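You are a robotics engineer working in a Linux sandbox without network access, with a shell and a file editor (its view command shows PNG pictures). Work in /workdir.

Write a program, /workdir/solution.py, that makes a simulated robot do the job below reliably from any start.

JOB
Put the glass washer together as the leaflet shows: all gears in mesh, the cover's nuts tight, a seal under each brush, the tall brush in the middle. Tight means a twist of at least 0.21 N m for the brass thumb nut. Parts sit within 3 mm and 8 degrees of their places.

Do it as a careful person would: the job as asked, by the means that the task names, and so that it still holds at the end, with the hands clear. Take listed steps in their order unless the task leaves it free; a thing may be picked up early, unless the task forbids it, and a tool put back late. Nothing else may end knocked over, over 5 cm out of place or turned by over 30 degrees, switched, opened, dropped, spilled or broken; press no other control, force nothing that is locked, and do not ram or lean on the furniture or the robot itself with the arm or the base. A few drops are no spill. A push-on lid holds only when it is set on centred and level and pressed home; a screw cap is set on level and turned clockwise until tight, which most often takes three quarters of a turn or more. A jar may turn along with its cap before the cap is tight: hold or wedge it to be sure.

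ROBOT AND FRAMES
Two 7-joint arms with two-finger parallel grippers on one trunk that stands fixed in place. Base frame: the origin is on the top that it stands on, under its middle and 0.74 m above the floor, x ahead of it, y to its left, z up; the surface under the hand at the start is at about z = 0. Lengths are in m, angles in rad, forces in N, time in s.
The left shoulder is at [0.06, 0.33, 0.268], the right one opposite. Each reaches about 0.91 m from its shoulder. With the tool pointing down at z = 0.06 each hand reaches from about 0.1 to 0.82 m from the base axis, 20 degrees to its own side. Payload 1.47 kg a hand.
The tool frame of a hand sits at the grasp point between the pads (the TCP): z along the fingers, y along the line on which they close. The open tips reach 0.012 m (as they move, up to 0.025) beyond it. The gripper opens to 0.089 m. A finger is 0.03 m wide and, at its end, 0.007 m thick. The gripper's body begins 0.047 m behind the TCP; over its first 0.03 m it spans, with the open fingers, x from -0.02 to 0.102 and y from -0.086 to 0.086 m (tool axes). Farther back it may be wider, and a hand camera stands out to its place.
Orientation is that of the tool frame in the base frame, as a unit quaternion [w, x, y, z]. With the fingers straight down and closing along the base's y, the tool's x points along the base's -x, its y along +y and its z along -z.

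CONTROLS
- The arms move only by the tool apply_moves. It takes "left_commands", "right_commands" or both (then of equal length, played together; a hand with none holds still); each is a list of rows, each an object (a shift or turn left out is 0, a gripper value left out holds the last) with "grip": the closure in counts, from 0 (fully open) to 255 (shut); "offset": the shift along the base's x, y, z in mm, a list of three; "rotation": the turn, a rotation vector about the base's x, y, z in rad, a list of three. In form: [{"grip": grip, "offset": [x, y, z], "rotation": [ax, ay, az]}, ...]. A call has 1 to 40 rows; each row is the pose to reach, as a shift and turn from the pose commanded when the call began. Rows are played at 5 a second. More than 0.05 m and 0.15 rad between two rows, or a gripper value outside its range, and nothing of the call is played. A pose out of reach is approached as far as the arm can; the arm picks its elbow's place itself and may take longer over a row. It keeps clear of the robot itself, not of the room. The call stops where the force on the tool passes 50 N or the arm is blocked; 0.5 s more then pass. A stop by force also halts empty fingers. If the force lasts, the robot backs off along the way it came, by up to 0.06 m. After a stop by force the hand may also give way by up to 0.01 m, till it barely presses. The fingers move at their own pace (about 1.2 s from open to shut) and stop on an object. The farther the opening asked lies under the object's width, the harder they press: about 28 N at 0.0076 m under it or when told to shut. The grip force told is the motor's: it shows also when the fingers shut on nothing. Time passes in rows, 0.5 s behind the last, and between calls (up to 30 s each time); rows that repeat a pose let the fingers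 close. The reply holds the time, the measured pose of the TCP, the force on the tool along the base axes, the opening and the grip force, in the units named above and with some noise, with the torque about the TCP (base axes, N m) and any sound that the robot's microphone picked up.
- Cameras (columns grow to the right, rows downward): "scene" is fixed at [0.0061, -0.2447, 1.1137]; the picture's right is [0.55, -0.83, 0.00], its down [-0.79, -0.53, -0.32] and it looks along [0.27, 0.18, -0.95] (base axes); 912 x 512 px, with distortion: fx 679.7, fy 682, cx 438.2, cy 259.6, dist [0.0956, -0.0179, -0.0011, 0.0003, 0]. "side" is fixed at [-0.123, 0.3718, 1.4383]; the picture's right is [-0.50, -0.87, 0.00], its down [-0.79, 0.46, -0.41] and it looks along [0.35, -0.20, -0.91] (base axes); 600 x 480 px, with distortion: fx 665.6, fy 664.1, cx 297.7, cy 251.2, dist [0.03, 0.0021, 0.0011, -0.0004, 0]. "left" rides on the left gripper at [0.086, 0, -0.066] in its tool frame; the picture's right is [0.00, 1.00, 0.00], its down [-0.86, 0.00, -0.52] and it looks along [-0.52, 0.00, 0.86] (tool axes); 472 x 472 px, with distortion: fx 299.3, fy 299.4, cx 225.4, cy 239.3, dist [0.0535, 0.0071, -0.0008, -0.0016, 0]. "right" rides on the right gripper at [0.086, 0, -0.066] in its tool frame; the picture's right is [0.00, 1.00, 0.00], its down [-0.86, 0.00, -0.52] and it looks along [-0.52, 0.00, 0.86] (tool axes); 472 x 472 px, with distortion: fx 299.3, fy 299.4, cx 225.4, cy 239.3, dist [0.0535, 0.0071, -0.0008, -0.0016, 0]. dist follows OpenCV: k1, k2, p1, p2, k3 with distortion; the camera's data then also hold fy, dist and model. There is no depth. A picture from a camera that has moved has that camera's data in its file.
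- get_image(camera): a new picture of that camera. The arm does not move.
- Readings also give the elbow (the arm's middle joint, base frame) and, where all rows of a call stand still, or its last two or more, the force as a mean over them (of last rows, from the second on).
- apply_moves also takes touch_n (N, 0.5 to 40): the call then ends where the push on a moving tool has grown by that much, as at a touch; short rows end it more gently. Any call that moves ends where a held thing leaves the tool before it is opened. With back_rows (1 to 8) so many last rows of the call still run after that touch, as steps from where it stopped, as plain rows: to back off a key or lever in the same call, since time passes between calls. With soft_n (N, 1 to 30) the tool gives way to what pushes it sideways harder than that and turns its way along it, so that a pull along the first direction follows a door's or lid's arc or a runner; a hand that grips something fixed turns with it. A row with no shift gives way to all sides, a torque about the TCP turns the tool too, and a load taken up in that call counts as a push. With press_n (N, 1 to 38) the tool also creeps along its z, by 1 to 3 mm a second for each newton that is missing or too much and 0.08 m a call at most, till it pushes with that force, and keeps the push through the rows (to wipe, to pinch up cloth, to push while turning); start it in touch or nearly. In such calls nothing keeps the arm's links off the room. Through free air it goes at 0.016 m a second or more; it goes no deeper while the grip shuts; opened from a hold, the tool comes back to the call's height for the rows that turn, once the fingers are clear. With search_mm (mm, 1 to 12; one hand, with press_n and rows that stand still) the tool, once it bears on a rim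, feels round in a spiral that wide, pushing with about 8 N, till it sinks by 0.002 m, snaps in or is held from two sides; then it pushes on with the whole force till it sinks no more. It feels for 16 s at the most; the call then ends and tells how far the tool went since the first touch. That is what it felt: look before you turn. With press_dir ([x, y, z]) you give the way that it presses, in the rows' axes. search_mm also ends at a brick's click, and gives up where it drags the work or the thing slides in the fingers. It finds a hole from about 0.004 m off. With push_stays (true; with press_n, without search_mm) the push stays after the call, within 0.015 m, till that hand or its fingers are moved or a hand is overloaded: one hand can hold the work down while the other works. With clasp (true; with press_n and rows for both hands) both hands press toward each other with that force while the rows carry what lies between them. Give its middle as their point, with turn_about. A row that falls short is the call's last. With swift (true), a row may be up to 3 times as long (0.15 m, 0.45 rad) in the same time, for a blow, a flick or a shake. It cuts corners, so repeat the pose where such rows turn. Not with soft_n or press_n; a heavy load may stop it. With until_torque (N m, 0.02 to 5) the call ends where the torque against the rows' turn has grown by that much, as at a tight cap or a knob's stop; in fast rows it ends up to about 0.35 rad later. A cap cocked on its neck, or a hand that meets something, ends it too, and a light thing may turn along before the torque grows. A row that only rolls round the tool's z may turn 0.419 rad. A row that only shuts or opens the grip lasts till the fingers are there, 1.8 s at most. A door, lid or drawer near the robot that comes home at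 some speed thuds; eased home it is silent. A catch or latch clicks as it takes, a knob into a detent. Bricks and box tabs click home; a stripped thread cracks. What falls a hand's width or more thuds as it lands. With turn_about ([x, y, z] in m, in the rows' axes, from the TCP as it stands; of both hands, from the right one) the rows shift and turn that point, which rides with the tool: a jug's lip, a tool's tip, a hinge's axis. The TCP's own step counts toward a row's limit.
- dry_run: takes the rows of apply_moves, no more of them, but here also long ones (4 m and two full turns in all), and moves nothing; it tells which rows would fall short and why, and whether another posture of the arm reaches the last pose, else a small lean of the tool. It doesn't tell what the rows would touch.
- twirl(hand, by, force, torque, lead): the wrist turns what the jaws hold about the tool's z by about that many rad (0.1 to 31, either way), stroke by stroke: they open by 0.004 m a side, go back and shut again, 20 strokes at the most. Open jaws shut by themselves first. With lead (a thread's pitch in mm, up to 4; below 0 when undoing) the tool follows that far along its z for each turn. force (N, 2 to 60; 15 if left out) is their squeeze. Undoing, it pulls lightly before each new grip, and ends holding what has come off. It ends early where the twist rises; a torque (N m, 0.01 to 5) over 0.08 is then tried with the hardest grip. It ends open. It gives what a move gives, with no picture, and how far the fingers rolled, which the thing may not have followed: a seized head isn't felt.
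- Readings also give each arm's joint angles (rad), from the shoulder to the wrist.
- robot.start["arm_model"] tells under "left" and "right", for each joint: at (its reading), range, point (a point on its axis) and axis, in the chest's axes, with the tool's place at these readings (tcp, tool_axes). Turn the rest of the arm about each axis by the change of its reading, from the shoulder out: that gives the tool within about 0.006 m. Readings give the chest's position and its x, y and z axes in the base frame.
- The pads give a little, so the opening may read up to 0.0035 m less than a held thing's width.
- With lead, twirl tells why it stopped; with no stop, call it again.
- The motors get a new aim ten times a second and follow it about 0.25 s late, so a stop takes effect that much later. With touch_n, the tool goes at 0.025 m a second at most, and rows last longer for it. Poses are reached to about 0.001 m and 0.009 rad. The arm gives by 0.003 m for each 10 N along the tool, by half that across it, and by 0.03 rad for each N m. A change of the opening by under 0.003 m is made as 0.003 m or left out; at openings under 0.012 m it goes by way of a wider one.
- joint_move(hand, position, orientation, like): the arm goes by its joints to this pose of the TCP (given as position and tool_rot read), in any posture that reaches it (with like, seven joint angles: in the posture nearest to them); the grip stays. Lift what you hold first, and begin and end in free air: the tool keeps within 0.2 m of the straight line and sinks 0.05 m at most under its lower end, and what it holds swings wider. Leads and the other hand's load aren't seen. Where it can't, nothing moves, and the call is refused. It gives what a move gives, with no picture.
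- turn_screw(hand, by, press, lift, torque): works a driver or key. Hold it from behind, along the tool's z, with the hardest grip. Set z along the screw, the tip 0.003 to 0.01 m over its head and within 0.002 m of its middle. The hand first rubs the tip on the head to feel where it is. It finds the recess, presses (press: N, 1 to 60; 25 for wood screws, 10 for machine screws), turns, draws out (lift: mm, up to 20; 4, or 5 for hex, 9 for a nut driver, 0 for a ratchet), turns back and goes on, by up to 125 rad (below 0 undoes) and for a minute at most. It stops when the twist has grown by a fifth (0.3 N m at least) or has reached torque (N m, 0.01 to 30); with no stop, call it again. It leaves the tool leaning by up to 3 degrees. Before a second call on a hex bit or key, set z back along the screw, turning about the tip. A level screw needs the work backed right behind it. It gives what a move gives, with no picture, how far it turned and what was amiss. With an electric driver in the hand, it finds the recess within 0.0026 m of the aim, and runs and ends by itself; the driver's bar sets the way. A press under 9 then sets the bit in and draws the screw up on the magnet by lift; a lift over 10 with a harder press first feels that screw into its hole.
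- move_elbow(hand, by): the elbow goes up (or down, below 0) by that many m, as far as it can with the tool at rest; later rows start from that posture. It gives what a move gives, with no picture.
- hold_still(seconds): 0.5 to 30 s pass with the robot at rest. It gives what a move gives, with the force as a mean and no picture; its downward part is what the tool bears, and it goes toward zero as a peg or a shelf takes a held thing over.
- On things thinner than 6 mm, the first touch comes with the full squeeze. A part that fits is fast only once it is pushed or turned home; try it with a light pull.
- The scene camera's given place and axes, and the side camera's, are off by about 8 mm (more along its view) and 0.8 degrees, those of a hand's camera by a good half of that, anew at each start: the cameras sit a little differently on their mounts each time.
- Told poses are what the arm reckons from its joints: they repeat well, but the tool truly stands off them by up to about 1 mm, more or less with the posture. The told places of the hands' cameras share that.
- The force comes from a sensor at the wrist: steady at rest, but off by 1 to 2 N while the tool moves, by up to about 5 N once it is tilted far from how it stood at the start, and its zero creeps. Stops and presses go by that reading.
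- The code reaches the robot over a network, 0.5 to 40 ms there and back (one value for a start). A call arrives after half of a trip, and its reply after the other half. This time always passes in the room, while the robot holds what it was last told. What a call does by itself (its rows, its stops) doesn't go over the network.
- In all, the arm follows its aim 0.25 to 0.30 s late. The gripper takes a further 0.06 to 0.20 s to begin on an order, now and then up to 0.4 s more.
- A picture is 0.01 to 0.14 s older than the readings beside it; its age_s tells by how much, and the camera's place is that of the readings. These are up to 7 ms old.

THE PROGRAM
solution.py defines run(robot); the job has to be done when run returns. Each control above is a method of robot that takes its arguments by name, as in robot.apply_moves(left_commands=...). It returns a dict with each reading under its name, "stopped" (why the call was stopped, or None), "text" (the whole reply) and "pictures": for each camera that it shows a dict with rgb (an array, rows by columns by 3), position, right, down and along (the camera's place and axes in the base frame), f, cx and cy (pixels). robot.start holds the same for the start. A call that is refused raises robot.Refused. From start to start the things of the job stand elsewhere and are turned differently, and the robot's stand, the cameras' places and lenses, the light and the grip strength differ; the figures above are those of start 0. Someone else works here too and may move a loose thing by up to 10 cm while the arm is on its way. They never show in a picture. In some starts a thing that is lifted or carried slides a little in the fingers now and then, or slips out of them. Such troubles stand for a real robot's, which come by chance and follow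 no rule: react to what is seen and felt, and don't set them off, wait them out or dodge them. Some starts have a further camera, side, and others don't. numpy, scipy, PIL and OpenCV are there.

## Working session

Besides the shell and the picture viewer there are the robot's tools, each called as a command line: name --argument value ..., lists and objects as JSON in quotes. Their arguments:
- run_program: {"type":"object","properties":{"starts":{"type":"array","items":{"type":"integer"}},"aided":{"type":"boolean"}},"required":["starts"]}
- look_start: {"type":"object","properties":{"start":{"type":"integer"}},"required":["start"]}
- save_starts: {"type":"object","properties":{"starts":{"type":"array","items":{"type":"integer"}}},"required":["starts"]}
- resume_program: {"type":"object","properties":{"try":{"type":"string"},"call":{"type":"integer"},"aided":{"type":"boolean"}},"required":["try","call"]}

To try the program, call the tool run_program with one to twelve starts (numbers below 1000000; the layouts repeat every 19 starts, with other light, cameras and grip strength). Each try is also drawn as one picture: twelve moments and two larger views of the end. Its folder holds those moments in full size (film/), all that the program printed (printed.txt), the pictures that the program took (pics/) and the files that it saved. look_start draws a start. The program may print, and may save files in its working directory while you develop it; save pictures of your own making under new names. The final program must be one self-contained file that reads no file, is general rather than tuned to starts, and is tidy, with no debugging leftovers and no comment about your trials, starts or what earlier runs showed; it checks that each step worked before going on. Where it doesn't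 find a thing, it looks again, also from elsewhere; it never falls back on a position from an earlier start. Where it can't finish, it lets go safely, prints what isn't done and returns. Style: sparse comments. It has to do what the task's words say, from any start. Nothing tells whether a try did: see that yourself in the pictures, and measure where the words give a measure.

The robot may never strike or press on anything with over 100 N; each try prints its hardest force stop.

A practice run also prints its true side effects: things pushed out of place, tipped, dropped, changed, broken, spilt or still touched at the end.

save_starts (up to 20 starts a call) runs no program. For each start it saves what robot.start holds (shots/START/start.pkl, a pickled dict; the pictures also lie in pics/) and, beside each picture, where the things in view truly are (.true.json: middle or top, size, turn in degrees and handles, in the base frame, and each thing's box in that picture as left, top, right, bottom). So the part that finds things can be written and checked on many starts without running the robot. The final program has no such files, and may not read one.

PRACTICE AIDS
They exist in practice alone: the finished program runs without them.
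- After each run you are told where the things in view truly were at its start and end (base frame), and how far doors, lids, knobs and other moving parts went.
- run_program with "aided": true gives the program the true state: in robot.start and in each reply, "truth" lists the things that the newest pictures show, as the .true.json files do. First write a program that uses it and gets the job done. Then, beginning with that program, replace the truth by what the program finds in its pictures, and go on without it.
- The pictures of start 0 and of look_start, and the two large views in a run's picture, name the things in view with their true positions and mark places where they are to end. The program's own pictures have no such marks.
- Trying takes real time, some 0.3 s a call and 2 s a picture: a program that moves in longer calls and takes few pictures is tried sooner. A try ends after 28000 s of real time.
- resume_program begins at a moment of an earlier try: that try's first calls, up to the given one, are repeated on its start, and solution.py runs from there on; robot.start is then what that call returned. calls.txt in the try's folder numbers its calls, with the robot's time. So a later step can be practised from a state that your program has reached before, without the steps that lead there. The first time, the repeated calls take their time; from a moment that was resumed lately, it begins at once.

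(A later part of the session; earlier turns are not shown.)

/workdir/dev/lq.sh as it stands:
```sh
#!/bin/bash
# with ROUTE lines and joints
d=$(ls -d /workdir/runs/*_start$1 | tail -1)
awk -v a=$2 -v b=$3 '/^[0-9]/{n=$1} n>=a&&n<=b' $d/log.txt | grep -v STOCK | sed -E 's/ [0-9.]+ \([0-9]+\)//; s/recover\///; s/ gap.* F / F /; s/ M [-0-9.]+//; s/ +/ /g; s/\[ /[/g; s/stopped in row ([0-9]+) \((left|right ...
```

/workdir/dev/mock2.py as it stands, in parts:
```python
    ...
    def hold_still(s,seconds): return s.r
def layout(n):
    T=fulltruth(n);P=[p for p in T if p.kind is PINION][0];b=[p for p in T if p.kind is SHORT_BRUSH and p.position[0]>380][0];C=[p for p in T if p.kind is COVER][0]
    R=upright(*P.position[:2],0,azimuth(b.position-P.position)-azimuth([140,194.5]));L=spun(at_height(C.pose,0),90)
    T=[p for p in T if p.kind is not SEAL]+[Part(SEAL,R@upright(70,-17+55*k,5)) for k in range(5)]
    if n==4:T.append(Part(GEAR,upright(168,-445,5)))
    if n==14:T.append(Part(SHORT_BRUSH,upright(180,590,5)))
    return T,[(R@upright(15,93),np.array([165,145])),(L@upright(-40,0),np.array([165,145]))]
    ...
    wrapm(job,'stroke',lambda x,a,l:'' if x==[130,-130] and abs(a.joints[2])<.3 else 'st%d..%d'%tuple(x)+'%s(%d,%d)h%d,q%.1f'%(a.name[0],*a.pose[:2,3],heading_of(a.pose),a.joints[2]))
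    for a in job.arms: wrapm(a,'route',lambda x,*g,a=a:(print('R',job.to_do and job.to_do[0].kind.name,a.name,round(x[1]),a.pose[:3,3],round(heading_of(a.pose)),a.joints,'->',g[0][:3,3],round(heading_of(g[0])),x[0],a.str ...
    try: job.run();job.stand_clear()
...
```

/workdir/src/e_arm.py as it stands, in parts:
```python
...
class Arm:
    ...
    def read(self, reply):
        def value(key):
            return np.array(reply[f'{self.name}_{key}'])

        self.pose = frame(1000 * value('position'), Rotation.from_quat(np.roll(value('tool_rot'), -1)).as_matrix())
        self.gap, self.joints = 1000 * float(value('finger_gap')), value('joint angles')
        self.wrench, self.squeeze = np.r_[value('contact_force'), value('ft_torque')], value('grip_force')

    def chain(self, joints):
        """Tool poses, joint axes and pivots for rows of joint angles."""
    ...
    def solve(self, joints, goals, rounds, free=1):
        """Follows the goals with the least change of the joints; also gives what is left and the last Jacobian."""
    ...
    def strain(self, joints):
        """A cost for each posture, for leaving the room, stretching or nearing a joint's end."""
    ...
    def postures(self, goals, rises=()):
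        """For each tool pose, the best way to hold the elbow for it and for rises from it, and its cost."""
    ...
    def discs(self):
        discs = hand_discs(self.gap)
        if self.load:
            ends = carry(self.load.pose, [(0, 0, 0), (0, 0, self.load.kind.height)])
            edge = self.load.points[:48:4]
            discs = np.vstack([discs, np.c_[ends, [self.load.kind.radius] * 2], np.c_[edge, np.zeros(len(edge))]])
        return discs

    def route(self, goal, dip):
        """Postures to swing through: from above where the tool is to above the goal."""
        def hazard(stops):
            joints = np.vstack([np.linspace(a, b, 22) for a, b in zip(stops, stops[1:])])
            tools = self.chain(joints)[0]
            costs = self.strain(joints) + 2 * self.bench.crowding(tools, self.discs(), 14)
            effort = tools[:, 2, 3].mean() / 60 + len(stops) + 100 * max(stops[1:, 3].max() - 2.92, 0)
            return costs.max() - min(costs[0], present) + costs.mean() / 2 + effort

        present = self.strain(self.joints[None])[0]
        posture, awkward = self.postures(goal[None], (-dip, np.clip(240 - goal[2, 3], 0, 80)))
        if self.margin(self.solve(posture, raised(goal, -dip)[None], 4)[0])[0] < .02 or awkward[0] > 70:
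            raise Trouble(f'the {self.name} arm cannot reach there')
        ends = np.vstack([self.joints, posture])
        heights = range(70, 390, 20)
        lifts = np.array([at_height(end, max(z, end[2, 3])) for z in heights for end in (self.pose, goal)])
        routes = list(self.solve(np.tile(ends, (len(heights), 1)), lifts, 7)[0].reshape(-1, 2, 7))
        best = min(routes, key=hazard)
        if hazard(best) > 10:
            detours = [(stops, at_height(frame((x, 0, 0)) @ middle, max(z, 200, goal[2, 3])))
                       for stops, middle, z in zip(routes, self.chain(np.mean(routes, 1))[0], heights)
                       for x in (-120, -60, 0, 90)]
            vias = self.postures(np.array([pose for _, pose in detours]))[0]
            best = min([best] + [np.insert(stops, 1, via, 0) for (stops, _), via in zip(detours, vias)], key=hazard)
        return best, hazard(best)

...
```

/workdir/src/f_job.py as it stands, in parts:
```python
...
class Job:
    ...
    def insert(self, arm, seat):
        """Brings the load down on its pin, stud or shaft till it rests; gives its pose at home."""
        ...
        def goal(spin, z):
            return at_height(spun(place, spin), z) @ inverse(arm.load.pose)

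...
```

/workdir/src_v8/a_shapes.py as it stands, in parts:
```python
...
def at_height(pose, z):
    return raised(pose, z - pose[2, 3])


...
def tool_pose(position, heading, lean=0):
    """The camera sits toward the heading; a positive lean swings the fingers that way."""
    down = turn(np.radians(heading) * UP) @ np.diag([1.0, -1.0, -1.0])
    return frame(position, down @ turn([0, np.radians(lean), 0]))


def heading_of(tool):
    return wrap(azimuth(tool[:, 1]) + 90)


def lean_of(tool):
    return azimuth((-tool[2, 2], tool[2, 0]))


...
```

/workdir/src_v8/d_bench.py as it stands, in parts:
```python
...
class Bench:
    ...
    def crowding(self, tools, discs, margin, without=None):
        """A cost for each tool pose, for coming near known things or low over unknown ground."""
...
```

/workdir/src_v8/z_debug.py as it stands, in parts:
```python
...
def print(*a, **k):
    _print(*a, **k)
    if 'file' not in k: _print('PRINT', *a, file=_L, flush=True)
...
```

```bash
cd /workdir/dev; export OMP_NUM_THREADS=1 OPENBLAS_NUM_THREADS=1; grep -n 'PLAN right gear \[ *1[0-9][0-9]' ../runs/024_start121/log.txt | head -3; n=$(awk '/^[0-9]/{n=$1} /PLAN right gear \[ *1[0-9][0-9]/{k=n} END{print k}' ../runs/024_start121/log.txt); W=170 ./lq.sh 121 $n $((n+14)) | sed 's/fit\/put_on\///'
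python - <<'E'
s=open('mock2.py').read()
s=s.replace("(print('R',","(det(a,g[0],g[1]),print('R',").replace("if x[1]>30 else ''","[0] if x[1]>30 else ''")
s=s.replace("def layout(n):","""def det(a,goal,dip):
    posture,_=a.postures(goal[None],(-dip,np.clip(240-goal[2,3],0,80)));ends=np.vstack([a.joints,posture]);print('lean',lean_of(goal))
    for z in range(150,330,20):
        st=a.solve(ends,np.array([at_height(e,max(z,e[2,3])) for e in (a.pose,goal)]),7)[0];J=np.linspace(*st,22);T=a.chain(J)[0]
        s_=a.strain(J);c=2*a.bench.crowding(T,a.discs(),14);print(z,round(s_.max()),T[s_.argmax(),:3,3].round(),a.chain(J)[2][s_.argmax(),5].round(),round(c.max()),T[c.argmax(),:3,3].round())
def layout(n):""")
open('mock2.py','w').write(s)
E
python mock2.py 7
```

```text
89:  PLAN right gear [ 172.08 -398.24    0.  ] [  5.4 -10.  -30. ]
65 r rise [477.7 90.4 107.2] h161.7/-0.2 F [0. 0.3 -0.1] q [0.76 0.53 0.03 1.68 -0.02 0.93 -2.02] st 0 
 PLAN right gear [172.08 -398.24 0. ] [5.4 -10. -30. ]
 ROUTE hazard 9.0 stops 2
66 r fetch/take/travel [478. 90.1 129.3] h161.7/-0.2 F [0.1 0.2 0.3] q [0.76 0.5 0.04 1.66 -0.02 0.98 -2.02] st 0 
67 r fetch/take/travel [170.7 -398.5 143.3] h0.1/-29.9 F [-0.2 -0.3 0.1] q [-0.27 -0.7 -0.02 2.88 -0.15 1.47 -0.23] st 0 
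68 r fetch/take/travel [170.8 -398.5 143.2] h0.1/-29.9 F [-0.3 -0.1 0.2] q [-0.27 -0.7 -0.02 2.88 -0.15 1.47 -0.23] st 0 
69 r fetch/take [170.8 -398.5 143.2] h0.1/-29.9 F [-0.3 -0.2 0.2] q [-0.27 -0.7 -0.02 2.88 -0.15 1.47 -0.23] st 0 
 MEASURE 70 gear slack 6 [171.72 -397.96 0. ] moved [-0.36 0.28] 0.24 share 0.87
 MEASURE 70 gear slack 18 [171.72 -397.97 0. ] moved [-0.36 0.28] 0.24 share 0.88
71 r fetch/take/settle [170.3 -397.8 138.6] h0.1/-30.0 F [-0.2 -0.4 0.4] q [-0.27 -0.69 -0.02 2.89 -0.15 1.45 -0.23] st 0 
72 r fetch/take/lower [170.4 -397.8 78.5] h0.1/-30.0 F [0.1 -0.1 0.3] q [-0.28 -0.51 -0.03 2.98 -0.17 1.18 -0.19] st 0 
73 r fetch/take/lift/grip [170.4 -397.8 78.4] h0.1/-30.0 F [0.1 -0.3 0.4] q [-0.28 -0.51 -0.02 2.98 -0.17 1.18 -0.19] st 0 
74 r fetch/take/lift/rise [170.3 -398.1 148.9] h0.1/-30.0 F [-0.3 -0.5 -0.4] q [-0.27 -0.71 -0.02 2.87 -0.15 1.49 -0.23] st 0 
 ROUTE hazard 27.3 stops 3
75 r insert/travel [170.5 -397.6 229.9] h-0.0/-30.0 F [0. -0.3 -0.3] q [-0.26 -0.8 -0.01 2.68 -0.14 1.77 -0.26] st 0 
76 r insert/travel [477.7 -230. 229.8] h-4.9/-25.6 F [-0.2 -0.2 -0.4] q [-0.9 0.63 1.37 1.72 -0.36 1.68 0.67] st 0 
77 r insert/travel [427.9 91.2 228.6] h-10.5/-29.9 F [-0.2 -0.2 -0.3] q [0.67 0.6 0.02 1.23 0.38 1.66 0.83] st 0 
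78 r insert/travel [428.6 91.1 188.7] h-10.5/-30.0 F [0.4 -0.4 0.1] q [0.67 0.62 0.02 1.31 0.38 1.57 0.8 ] st 0 
79 r insert [428.6 90.9 188.6] h-10.5/-30.0 F [0.2 -0.6 0.1] q [0.67 0.62 0.02 1.31 0.38 1.57 0.8 ] st 0 
 HELD 80 gear [-0.01 -0.18 0.35] [-20. -3. -35.] share 0.80
 MEASURE 80 base slack 1.5 [388.88 50.2 0. ] moved [0.2 0.14] -0.04 share 0.87
lean -29.999999999999996
150 71 [ 443. -102.  221.] [ 488. -145.  471.] 19 [ 171. -398.  150.]
170 79 [ 413. -191.  237.] [ 453. -221.  490.] 14 [ 171. -398.  170.]
190 93 [ 412. -190.  249.] [ 452. -221.  502.] 9 [ 171. -398.  190.]
210 115 [ 423. -161.  267.] [ 464. -198.  519.] 4 [ 171. -398.  210.]
230 140 [ 423. -161.  287.] [ 464. -198.  539.] 0 [ 171. -398.  230.]
250 161 [ 423. -161.  307.] [ 464. -198.  559.] 0 [ 171. -398.  250.]
270 180 [ 382. -241.  331.] [ 420. -264.  585.] 0 [ 171. -398.  270.]
290 211 [ 399. -215.  351.] [ 437. -244.  605.] 0 [ 171. -398.  290.]
310 238 [ 414. -187.  371.] [ 453. -222.  624.] 0 [ 171. -398.  310.]
R gear right 61 [ 170.97 -398.    148.71] 0 [-0.29 -0.71  0.    2.87 -0.14  1.49 -0.24] -> [428.84  92.03 188.71] -10 [[-0.28 -0.8   0.01  2.62 -0.14  1.82 -0.28]
 [-0.91  0.74  1.49  1.66 -0.44  1.78  0.76]
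 [ 0.67  0.61  0.    1.15  0.39  1.73  0.85]] [0. 0. 0.] [389.  51.   0.]
7  rNU(514,-257)h-50/0:10 st130..0r(491,50)h49,q-0.6 rSE(448,-343)h57/15:18
```

```bash
cd /workdir/dev; export OMP_NUM_THREADS=1 OPENBLAS_NUM_THREADS=1; sed -i 's/for x in (-120, -60, 0, 90)\]/for x in (-200, -120, -60, 0, 90)]/' ../src/e_arm.py; sed -i 's/if x\[1\]>30/if x[1]>14/; s/det(a,g\[0\],g\[1\]),/0,/' mock2.py; python mock2.py 7
```

```text
Traceback (most recent call last):
  File "/workdir/dev/mock2.py", line 63, in <module>
    try: job.run();job.stand_clear()
         ~~~~~~~^^
  File "/workdir/src/f_job.py", line 61, in run
    self.persist(step, arm)
    ~~~~~~~~~~~~^^^^^^^^^^^
  File "/workdir/src/f_job.py", line 73, in persist
    return step(*arguments)
  File "/workdir/src/f_job.py", line 97, in park
    arm.travel(tool_pose((390, arm.side * min(y, self.bench.extent(arm.side) - 130), 230), 0))
    ~~~~~~~~~~^^^^^^^^^^^^^^^^^^^^^^^^^^^^^^^^^^^^^^^^^^^^^^^^^^^^^^^^^^^^^^^^^^^^^^^^^^^^^^^^
  File "/workdir/src/e_arm.py", line 245, in travel
    stops, hazard = self.route(goal, dip)
                    ~~~~~~~~~~^^^^^^^^^^^
  File "/workdir/dev/mock2.py", line 54, in w
    x=g(*a);m=f(x,*a)
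              ~^^^^^^
  File "/workdir/dev/mock2.py", line 62, in <lambda>
    for a in job.arms: wrapm(a,'route',lambda x,*g,a=a:(0,print('R',job.to_do and job.to_do[0].kind.name,a.name,round(x[1]),a.pose[:3,3],round(heading_of(a.pose)),a.joints,'->',g[0][:3,3],round(heading_of(g[0])),x[0],a.strain(x[0]),job.bench.base.position)) [0] if x[1]>14 else '')
                                                                                                                                                                                                                                        ^^^^^^^^^^^^^^^^^^^^^^^
AttributeError: 'NoneType' object has no attribute 'position'
```

```bash
cd /workdir/dev; export OMP_NUM_THREADS=1 OPENBLAS_NUM_THREADS=1; sed -i 's/,job.bench.base.position))/))/' mock2.py; python mock2.py 7 | sed -E 's/ +/ /g'
```

```text
R [] right 14 [ 430. -330.4 215. ] 153 [ 0.87 -0.46 -0.78 2.39 -0.36 1.12 -2.37] -> [ 390. -330. 230.] 0 [[ 0.87 -0.46 -0.78 2.39 -0.36 1.12 -2.37]
 [-1.45 -0.5 1.26 2.14 0.54 1.2 -1.77]
 [ 0. -0.48 -0. 2.49 0. 1.13 0. ]] [121.25 0. 0. ]
R gear right 61 [ 170.97 -398. 148.71] 0 [-0.29 -0.71 0. 2.87 -0.14 1.49 -0.24] -> [428.84 92.03 188.71] -10 [[-0.28 -0.8 0.01 2.62 -0.14 1.82 -0.28]
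 [-0.91 0.74 1.49 1.66 -0.44 1.78 0.76]
 [ 0.67 0.61 0. 1.15 0.39 1.73 0.85]] [0. 0. 0.]
R gear right 14 [428.84 92.03 173.71] -10 [ 0.69 0.63 -0. 1.33 0.39 1.54 0.78] -> [ 284. -241. 145.06] 3 [[ 0.69 0.63 -0. 1.33 0.39 1.54 0.78]
 [ 1.29 0.33 -0.95 1.85 0.56 1.37 0.17]
 [ 0.02 -0.81 0.37 2.9 0.31 1.04 0.07]] [0. 0. 0.]
7 rNU(514,-257)h-50/0:10 st130..0r(491,50)h49,q-0.6 rSE(448,-343)h57/15:18
```

```bash
cd /workdir/dev; export OMP_NUM_THREADS=1 OPENBLAS_NUM_THREADS=1; sed -i 's/for x in (-200, -120, -60, 0, 90)\]/for x in (-120, -60, 0, 90)]/' ../src/e_arm.py
python - <<'E'
s=open('mock2.py').read()
i=s.index('def det(');j=s.index('def layout(n):')
s=s[:i]+"""def det(a,goal,dip,best):
    def show(stops):
        J=np.vstack([np.linspace(p,q,22) for p,q in zip(stops,stops[1:])]);T=a.chain(J)[0];s_=a.strain(J);c=2*a.bench.crowding(T,a.discs(),14)
        off.NICHE_FRONT=360;r=a.strain(J).max();off.NICHE_FRONT=303
        return round((s_+c).max()),round(s_.max()),int(s_.argmax()),round(c.max()),int(c.argmax()),'real',round(r)
    print(show(best))
    posture,_=a.postures(goal[None],(-dip,np.clip(240-goal[2,3],0,80)));ends=np.vstack([a.joints,posture]);out=[]
    for z in (190,210,230):
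        st=a.solve(ends,np.array([at_height(e,max(z,e[2,3])) for e in (a.pose,goal)]),7)[0];m=a.chain(st.mean(0)[None])[0][0]
        for x in (-120,-60,0,90):
            for lean in (-30,0,15):
                for zz in (z,z+40):
                    v=a.postures(tool_pose((m[0,3]+x,m[1,3],zz),heading_of(m),lean)[None])[0][0]
                    out.append((show(np.insert(st,1,v,0)),z,zz,x,lean,v))
    for o in sorted(out,key=lambda o:o[0][0])[:8]:print(o)
    sys.exit()
"""+s[j:]
s=s.replace("(0,print('R'","(det(a,g[0],g[1],x[0]),print('R'").replace("if x[1]>14","if x[1]>30")
open('mock2.py','w').write(s)
E
python mock2.py 7 | sed -E 's/ +/ /g'
```

```text
(51, 51, 14, 10, 29, 'real', 0)
((44, 44, 37, 9, 0, 'real', 0), 190, 190, 0, 15, array([ 0.34, -0.56, -0. , 2.74, -0.16, 0.73, 0.54]))
((46, 46, 23, 9, 0, 'real', 0), 190, 230, 0, -30, array([ 1.68, 0.28, -1.6 , 2.01, 0.33, 1.69, 0.04]))
((49, 49, 36, 9, 0, 'real', 0), 190, 190, 0, 0, array([ 0.29, -0.38, 0. , 2.53, 0. , 0.99, 0.38]))
((51, 51, 15, 48, 28, 'real', 0), 190, 230, 90, -30, array([-0.79, 0.64, 1.25, 1.63, -0.31, 1.76, 0.64]))
((52, 52, 35, 9, 0, 'real', 0), 190, 190, -120, -30, array([ 0.26, -0.35, 0. , 2.5 , 0.17, 1.49, 0.29]))
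((53, 53, 33, 9, 0, 'real', 0), 190, 190, -60, -30, array([ 0.22, -0.15, -0. , 2.31, 0.16, 1.49, 0.26]))
((53, 53, 14, 8, 33, 'real', 1), 210, 250, 90, -30, array([-0.82, 0.73, 1.39, 1.58, -0.38, 1.84, 0.72]))
((54, 54, 35, 9, 17, 'real', 2), 190, 230, 90, 15, array([ 0.27, -0.29, -0. , 2.41, -0.13, 0.78, 0.44]))
```

```bash
cd /workdir; cp -r src src_v9; python dev/build.py; cat src/b_vision.py
```

```text
1733 lines


# ---------------------------------------------------------------- measuring in pictures

MOUNT = frame((86.4, 0, -66), turn([0, -0.5436, 0]) @ turn(np.pi / 2 * UP))


@dataclass
class Trace:
    """Points along an outline, with their pixels and outward normals."""
    contrast: str
    points: np.ndarray
    pixels: np.ndarray
    normals: np.ndarray


class View:
    """A picture of a hand camera."""

    def __init__(self, picture, position, gap, mount):
        axes = np.stack([picture['right'], picture['down'], picture['along']], 1)
        self.tool = frame(position, Rotation.from_matrix(axes).as_matrix() @ MOUNT[:3, :3].T)
        self.gap, self.mount = gap, mount
        self.focal = np.array([picture['f'], picture.get('fy', picture['f'])])
        self.centre = np.array([picture['cx'], picture['cy']])
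        self.distortion = np.array(picture.get('dist', [0] * 5), float)
        self.rgb = picture['rgb'].astype(np.float32)
        grey = self.rgb.mean(2)
        self.channels = {'any': self.rgb, 'dark': -grey, 'glint': 80 * np.log(grey + 10),
                         'fuzzy': cv2.GaussianBlur(-160 * np.log(grey + 20), (0, 0), 2)}

    @property
    def camera(self):
        return self.tool @ self.mount

    def pixels(self, points):
        """Projects points that are given in the camera's frame."""
        x, y = np.clip(points[:, :2] / np.maximum(points[:, 2:], 1), -4, 4).T
        k1, k2, p1, p2, k3 = self.distortion
        r = np.minimum(x * x + y * y, 2)
        gain = 1 + r * (k1 + r * (k2 + r * k3)) + 2 * (p1 * y + p2 * x)
        return np.c_[x * gain + p2 * r, y * gain + p1 * r] * self.focal + self.centre

    def project(self, points):
        return self.pixels(carry(inverse(self.camera), points))

    def layers(self, parts, hand=True):
        """For each pixel, the level of the highest known piece that covers it."""
        image = np.full(self.rgb.shape[:2], -100, np.float32)
        for pieces, pose in [(p.kind.pieces, p.pose) for p in parts] + hand * [(finger_pieces(self.gap), self.tool)]:
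            self.outlines(pieces, inverse(self.camera) @ pose, pose[2, 3], image)
        return image

    def outlines(self, pieces, relative, z, layers, step=1.5):
        """Paints pieces into the layers; gives points along their outlines, as pixels too, and their normals."""
        found = []
        for piece in pieces:
            points = piece.points
            seen = carry(relative, points)
            if seen[:, 2].max() < 30:
                continue
            if seen[:, 2].min() < 20:
                points = clipped(points, seen[:, 2] - 20)
                seen = carry(relative, points)
            flat = seen[:, :2] / seen[:, 2:] * self.focal
            hull = cv2.convexHull(flat.astype(np.float32), returnPoints=False)[:, 0]
            hull = np.r_[hull, hull[0]]
            way = np.r_[0, np.cumsum(length(np.diff(flat[hull], axis=0)))]
            stops = np.linspace(0, way[-1], int(np.clip(way[-1] / step, 6, 1500)), endpoint=False)
            weighted = np.c_[points[hull], np.ones(len(hull))] / seen[hull, 2:]
            weighted = np.stack([np.interp(stops, way, column) for column in weighted.T], 1)
            points = weighted[:, :3] / weighted[:, 3:]
            pixels = self.pixels(carry(relative, points))
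            along = np.roll(pixels, -1, 0) - np.roll(pixels, 1, 0)
            paint(layers, pixels, z + piece.level)
            found.append((piece, points, pixels, along[:, ::-1] * (1, -1) / (length(along)[:, None] + 1e-9)))
        return found

    def traces(self, pieces, relative, z, layers):
        """The outlines that nothing hides, one trace for each sort of contrast."""
        layers, rows = layers.copy(), {}
        for piece, points, pixels, normals in self.outlines(pieces, relative, z, layers):
            level = z + piece.level
            free = ((points[:, 2] > piece.foot) & (sample(layers, pixels + 2 * normals, np.inf) < level - .05)
                    & (sample(layers, pixels - 1.5 * normals, np.inf) < level + .05))
            if piece.contrast and free.any():
                rows.setdefault(piece.contrast, []).append(np.c_[points, pixels, normals][free])
        return [Trace(contrast, *np.hsplit(np.vstack(group), [3, 5])) for contrast, group in rows.items()]

    def steps(self, trace, shifts, width):
        """The step in the picture across each point of a trace, for rows of shifts."""
        inner, outer = (cv2.remap(self.channels[trace.contrast],
                                  (trace.pixels + side * width * trace.normals + shifts).astype(np.float32), None,
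                                  cv2.INTER_LINEAR if width > 1 else cv2.INTER_CUBIC, borderMode=cv2.BORDER_REPLICATE)
                        for side in (-1, 1))
        return length(inner - outer) / 1.7 if trace.contrast == 'any' else inner - outer

    def edges(self, trace, reach):
        """Offsets along the normals to the best edges nearby, and their weights."""
        weight = .2 if trace.contrast == 'fuzzy' else 1
        reach += 5 * (1 - weight)
        offsets = np.arange(-reach, reach + .01, .25)
        steps = self.steps(trace, offsets[:, None, None] * trace.normals, .75)
        peaks = (steps[1:-1] >= steps[:-2]) & (steps[1:-1] >= steps[2:])
        best = np.argmax(peaks * steps[1:-1] * np.exp(-.35 * (offsets[1:-1, None] / reach) ** 2), 0)
        columns = np.arange(len(best))
        before, top, after = (steps[best + k, columns] for k in range(3))
        fine = np.clip(.5 * (before - after) / np.minimum(before - 2 * top + after, -1e-6), -1, 1)
        return offsets[best + 1] + .25 * fine, weight * (peaks[best, columns] & (top > 4))

    def share(self, traces):
        """How much of the sharp outlines lies on edges."""
        edges = [self.edges(trace, 3) for trace in traces if trace.contrast != 'fuzzy']
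        return np.concatenate([np.zeros(8)] + [weights * (abs(offsets) < 1.2) for offsets, weights in edges]).mean()


def clipped(points, depth):
    """What remains of a convex set of points where depth is positive."""
    front, back = depth > 0, depth <= 0
    share = depth[front, None] / (depth[front, None] - depth[back])
    cuts = points[front, None] + share[..., None] * (points[back] - points[front, None])
    return np.vstack([points[front], cuts.reshape(-1, 3)])


def sample(image, pixels, outside=0):
    column, row = np.round(pixels).astype(int).T
    inside = (column > 1) & (row > 1) & (column < image.shape[1] - 2) & (row < image.shape[0] - 2)
    return np.where(inside, image[row * inside, column * inside], outside)


def paint(layers, outline, level):
    low = np.clip(outline.min(0), 0, layers.shape[::-1]).astype(int)
    high = np.clip(outline.max(0) + 2, 0, layers.shape[::-1]).astype(int)
    window = layers[low[1]:high[1], low[0]:high[0]]
    if window.size:
        mask = cv2.fillPoly(np.zeros(window.shape, np.uint8), [np.round(outline - low).astype(np.int32)], 1)
        window[(mask > 0) & (window < level)] = level


class Fit:
    """Finds the parameters that lay outlines on edges.

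    A sight is (view, pieces, z, layers); relatives(parameters) gives each one's pose in its camera's frame.
    """

    def __init__(self, sights, relatives, count):
        self.sights, self.relatives, self.x = sights, relatives, np.zeros(count)

    def traces(self):
        return [view.traces(pieces, relative, z, layers)
                for (view, pieces, z, layers), relative in zip(self.sights, self.relatives(self.x))]

    def flows(self):
        """Each trace with its view, and how its pixels move with each parameter."""
        nearby = [self.relatives(self.x + change / 100) for change in np.eye(len(self.x))]
        return [(view, trace, 100 * np.stack([view.pixels(carry(p, trace.points)) - trace.pixels for p in poses]))
                for (view, *_), traces, poses in zip(self.sights, self.traces(), zip(*nearby)) for trace in traces]

    def search(self, ranges, blur=1.7):
        """Tries many values within the ranges, ever closer round the best ones."""
        flows = [(view, Trace(t.contrast, t.points[::k], t.pixels[::k], t.normals[::k]), flow[:, ::k], k ** .5)
                 for view, t, flow in self.flows() for k in [len(t.points) // 150 + 1]]
        dice, best = np.random.default_rng(0), np.zeros((30, len(self.x)))
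        for size, width, count in ((1, blur, 80), (.15, blur ** .5, 25), (.05, 1.1, 15)):
            trials = np.vstack([best, *(best + size * np.multiply(ranges, dice.uniform(-1, 1, (count, *best.shape))))])
            scores = sum(weight * np.tanh(view.steps(trace, np.tensordot(trials, flow, 1), width) / 15).sum(1)
                         for view, trace, flow, weight in flows)
            best = trials[np.argsort(-scores * np.ones(len(trials)), kind='stable')[:30]]
        self.x = self.x + best[0]
        return self

    def refine(self, spread, reaches=(4, 3, 2, 1.5)):
        """Robust least squares; the last unknown is how far blur swells all outlines."""
        prior = np.diag(np.r_[spread, .1] ** -2.0)
        for reach in reaches:
            rows = [np.zeros((0, len(prior) + 1))]
            for view, trace, flow in self.flows():
                offsets, weights = view.edges(trace, reach)
                rows.append(np.c_[(flow * trace.normals).sum(2).T, np.ones(len(offsets)), offsets] * weights[:, None])
            slopes, offsets = np.vstack(rows)[:, :-1], np.vstack(rows)[:, -1]
            step = np.zeros(len(prior))
            for _ in range(8):
                weighted = slopes.T / (1 + ((slopes @ step - offsets) * 3 / reach) ** 2)
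                step = np.linalg.solve(weighted @ slopes + prior, weighted @ offsets - prior @ np.r_[self.x, 0])
            self.x = self.x + step[:-1]
        return self

    def shares(self):
        return [view.share(traces) for (view, *_), traces in zip(self.sights, self.traces())]


def slid(pose, change):
    """Moved about on its support."""
    return nudged(pose, np.r_[change[:2], 0, 0, 0, change[2]])


def measure(view, part, others, slack):
    """Refines where a part stands; gives its pose and how well it matches."""
    kind = part.kind
    reach = apart(part.pose, view.camera) + kind.radius
    before = [other for other in others if other is not part and apart(other.pose, view.camera) - other.kind.radius < reach]
    sight = view, kind.pieces, part.position[2], view.layers(before)
    ranges = slack, slack, 1000 * min(slack / kind.radius, np.radians(kind.period / 2)) + .01
    fit = Fit([sight], lambda x: [inverse(view.camera) @ slid(part.pose, x)], 3).search(ranges).refine(ranges)
    return slid(part.pose, fit.x), fit.shares()[0]


def measure_held(view, load, slide, spin, ranges, spread):
    """Refines how a part lies between the pads: shifted across, slid down, tipped and spun."""
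    pads, down = frame((0, 0, fingertip(view.gap) - 8)), -load.pose[:3, 2]

    def shifted(x):
        shift = x[0] * np.cross((0, 1, 0), down) + (slide + x[1]) * down + (0, x[4], 0)
        return pads @ nudge([*shift, 0, x[2], 0]) @ inverse(pads) @ load.pose @ upright(0, 0, 0, spin + x[3])

    camera = inverse(view.mount) @ np.diag([1, view.gap / SEAL.width if load.kind is SEAL else 1, 1, 1])
    fit = Fit([(view, load.kind.pieces, 0, view.layers([]))], lambda x: [camera @ shifted(x)], 5)
    twist = 90 / load.kind.radius if load.kind.period else .001
    fit.search((*ranges, twist, 0)).refine((*spread, twist, .1))
    return shifted(fit.x), fit.shares()[0]


def calibrate(views, base=None, others=()):
    """Finds how the camera sits on the hand: from the fingers, and from the base seen from several sides."""
    mount = views[0].mount
    sights = [(view, finger_pieces(view.gap), 0, view.layers([], hand=False)) for view in views]
    if base is None:
        fit = Fit(sights, lambda x: [inverse(mount @ nudge(x))] * len(views), 6)
        fit.search((12, 12, 24, 0, 0, 0), 4).search((2, 2, 4, 0, 0, 25)).refine([10] * 3 + [3] * 3)
        return mount @ nudge(fit.x), None

    def relatives(x):
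        camera, place = inverse(mount @ nudge(x)), slid(base.pose, x[6:9])
        return [camera] * len(views) + [camera @ inverse(view.tool @ nudge(error)) @ place
                                        for view, error in zip(views, x[9:].reshape(-1, 6))]

    sights += [(view, BASE.pieces, 0, view.layers(others)) for view in views]
    spread = [10] * 8 + [50] + ([.2] * 3 + [.7] * 3) * len(views)
    x = Fit(sights, relatives, len(spread)).refine(spread, (6, 5, 4, 3, 2, 1.5, 1.5)).x
    return mount @ nudge(x), slid(base.pose, x[6:9])
```

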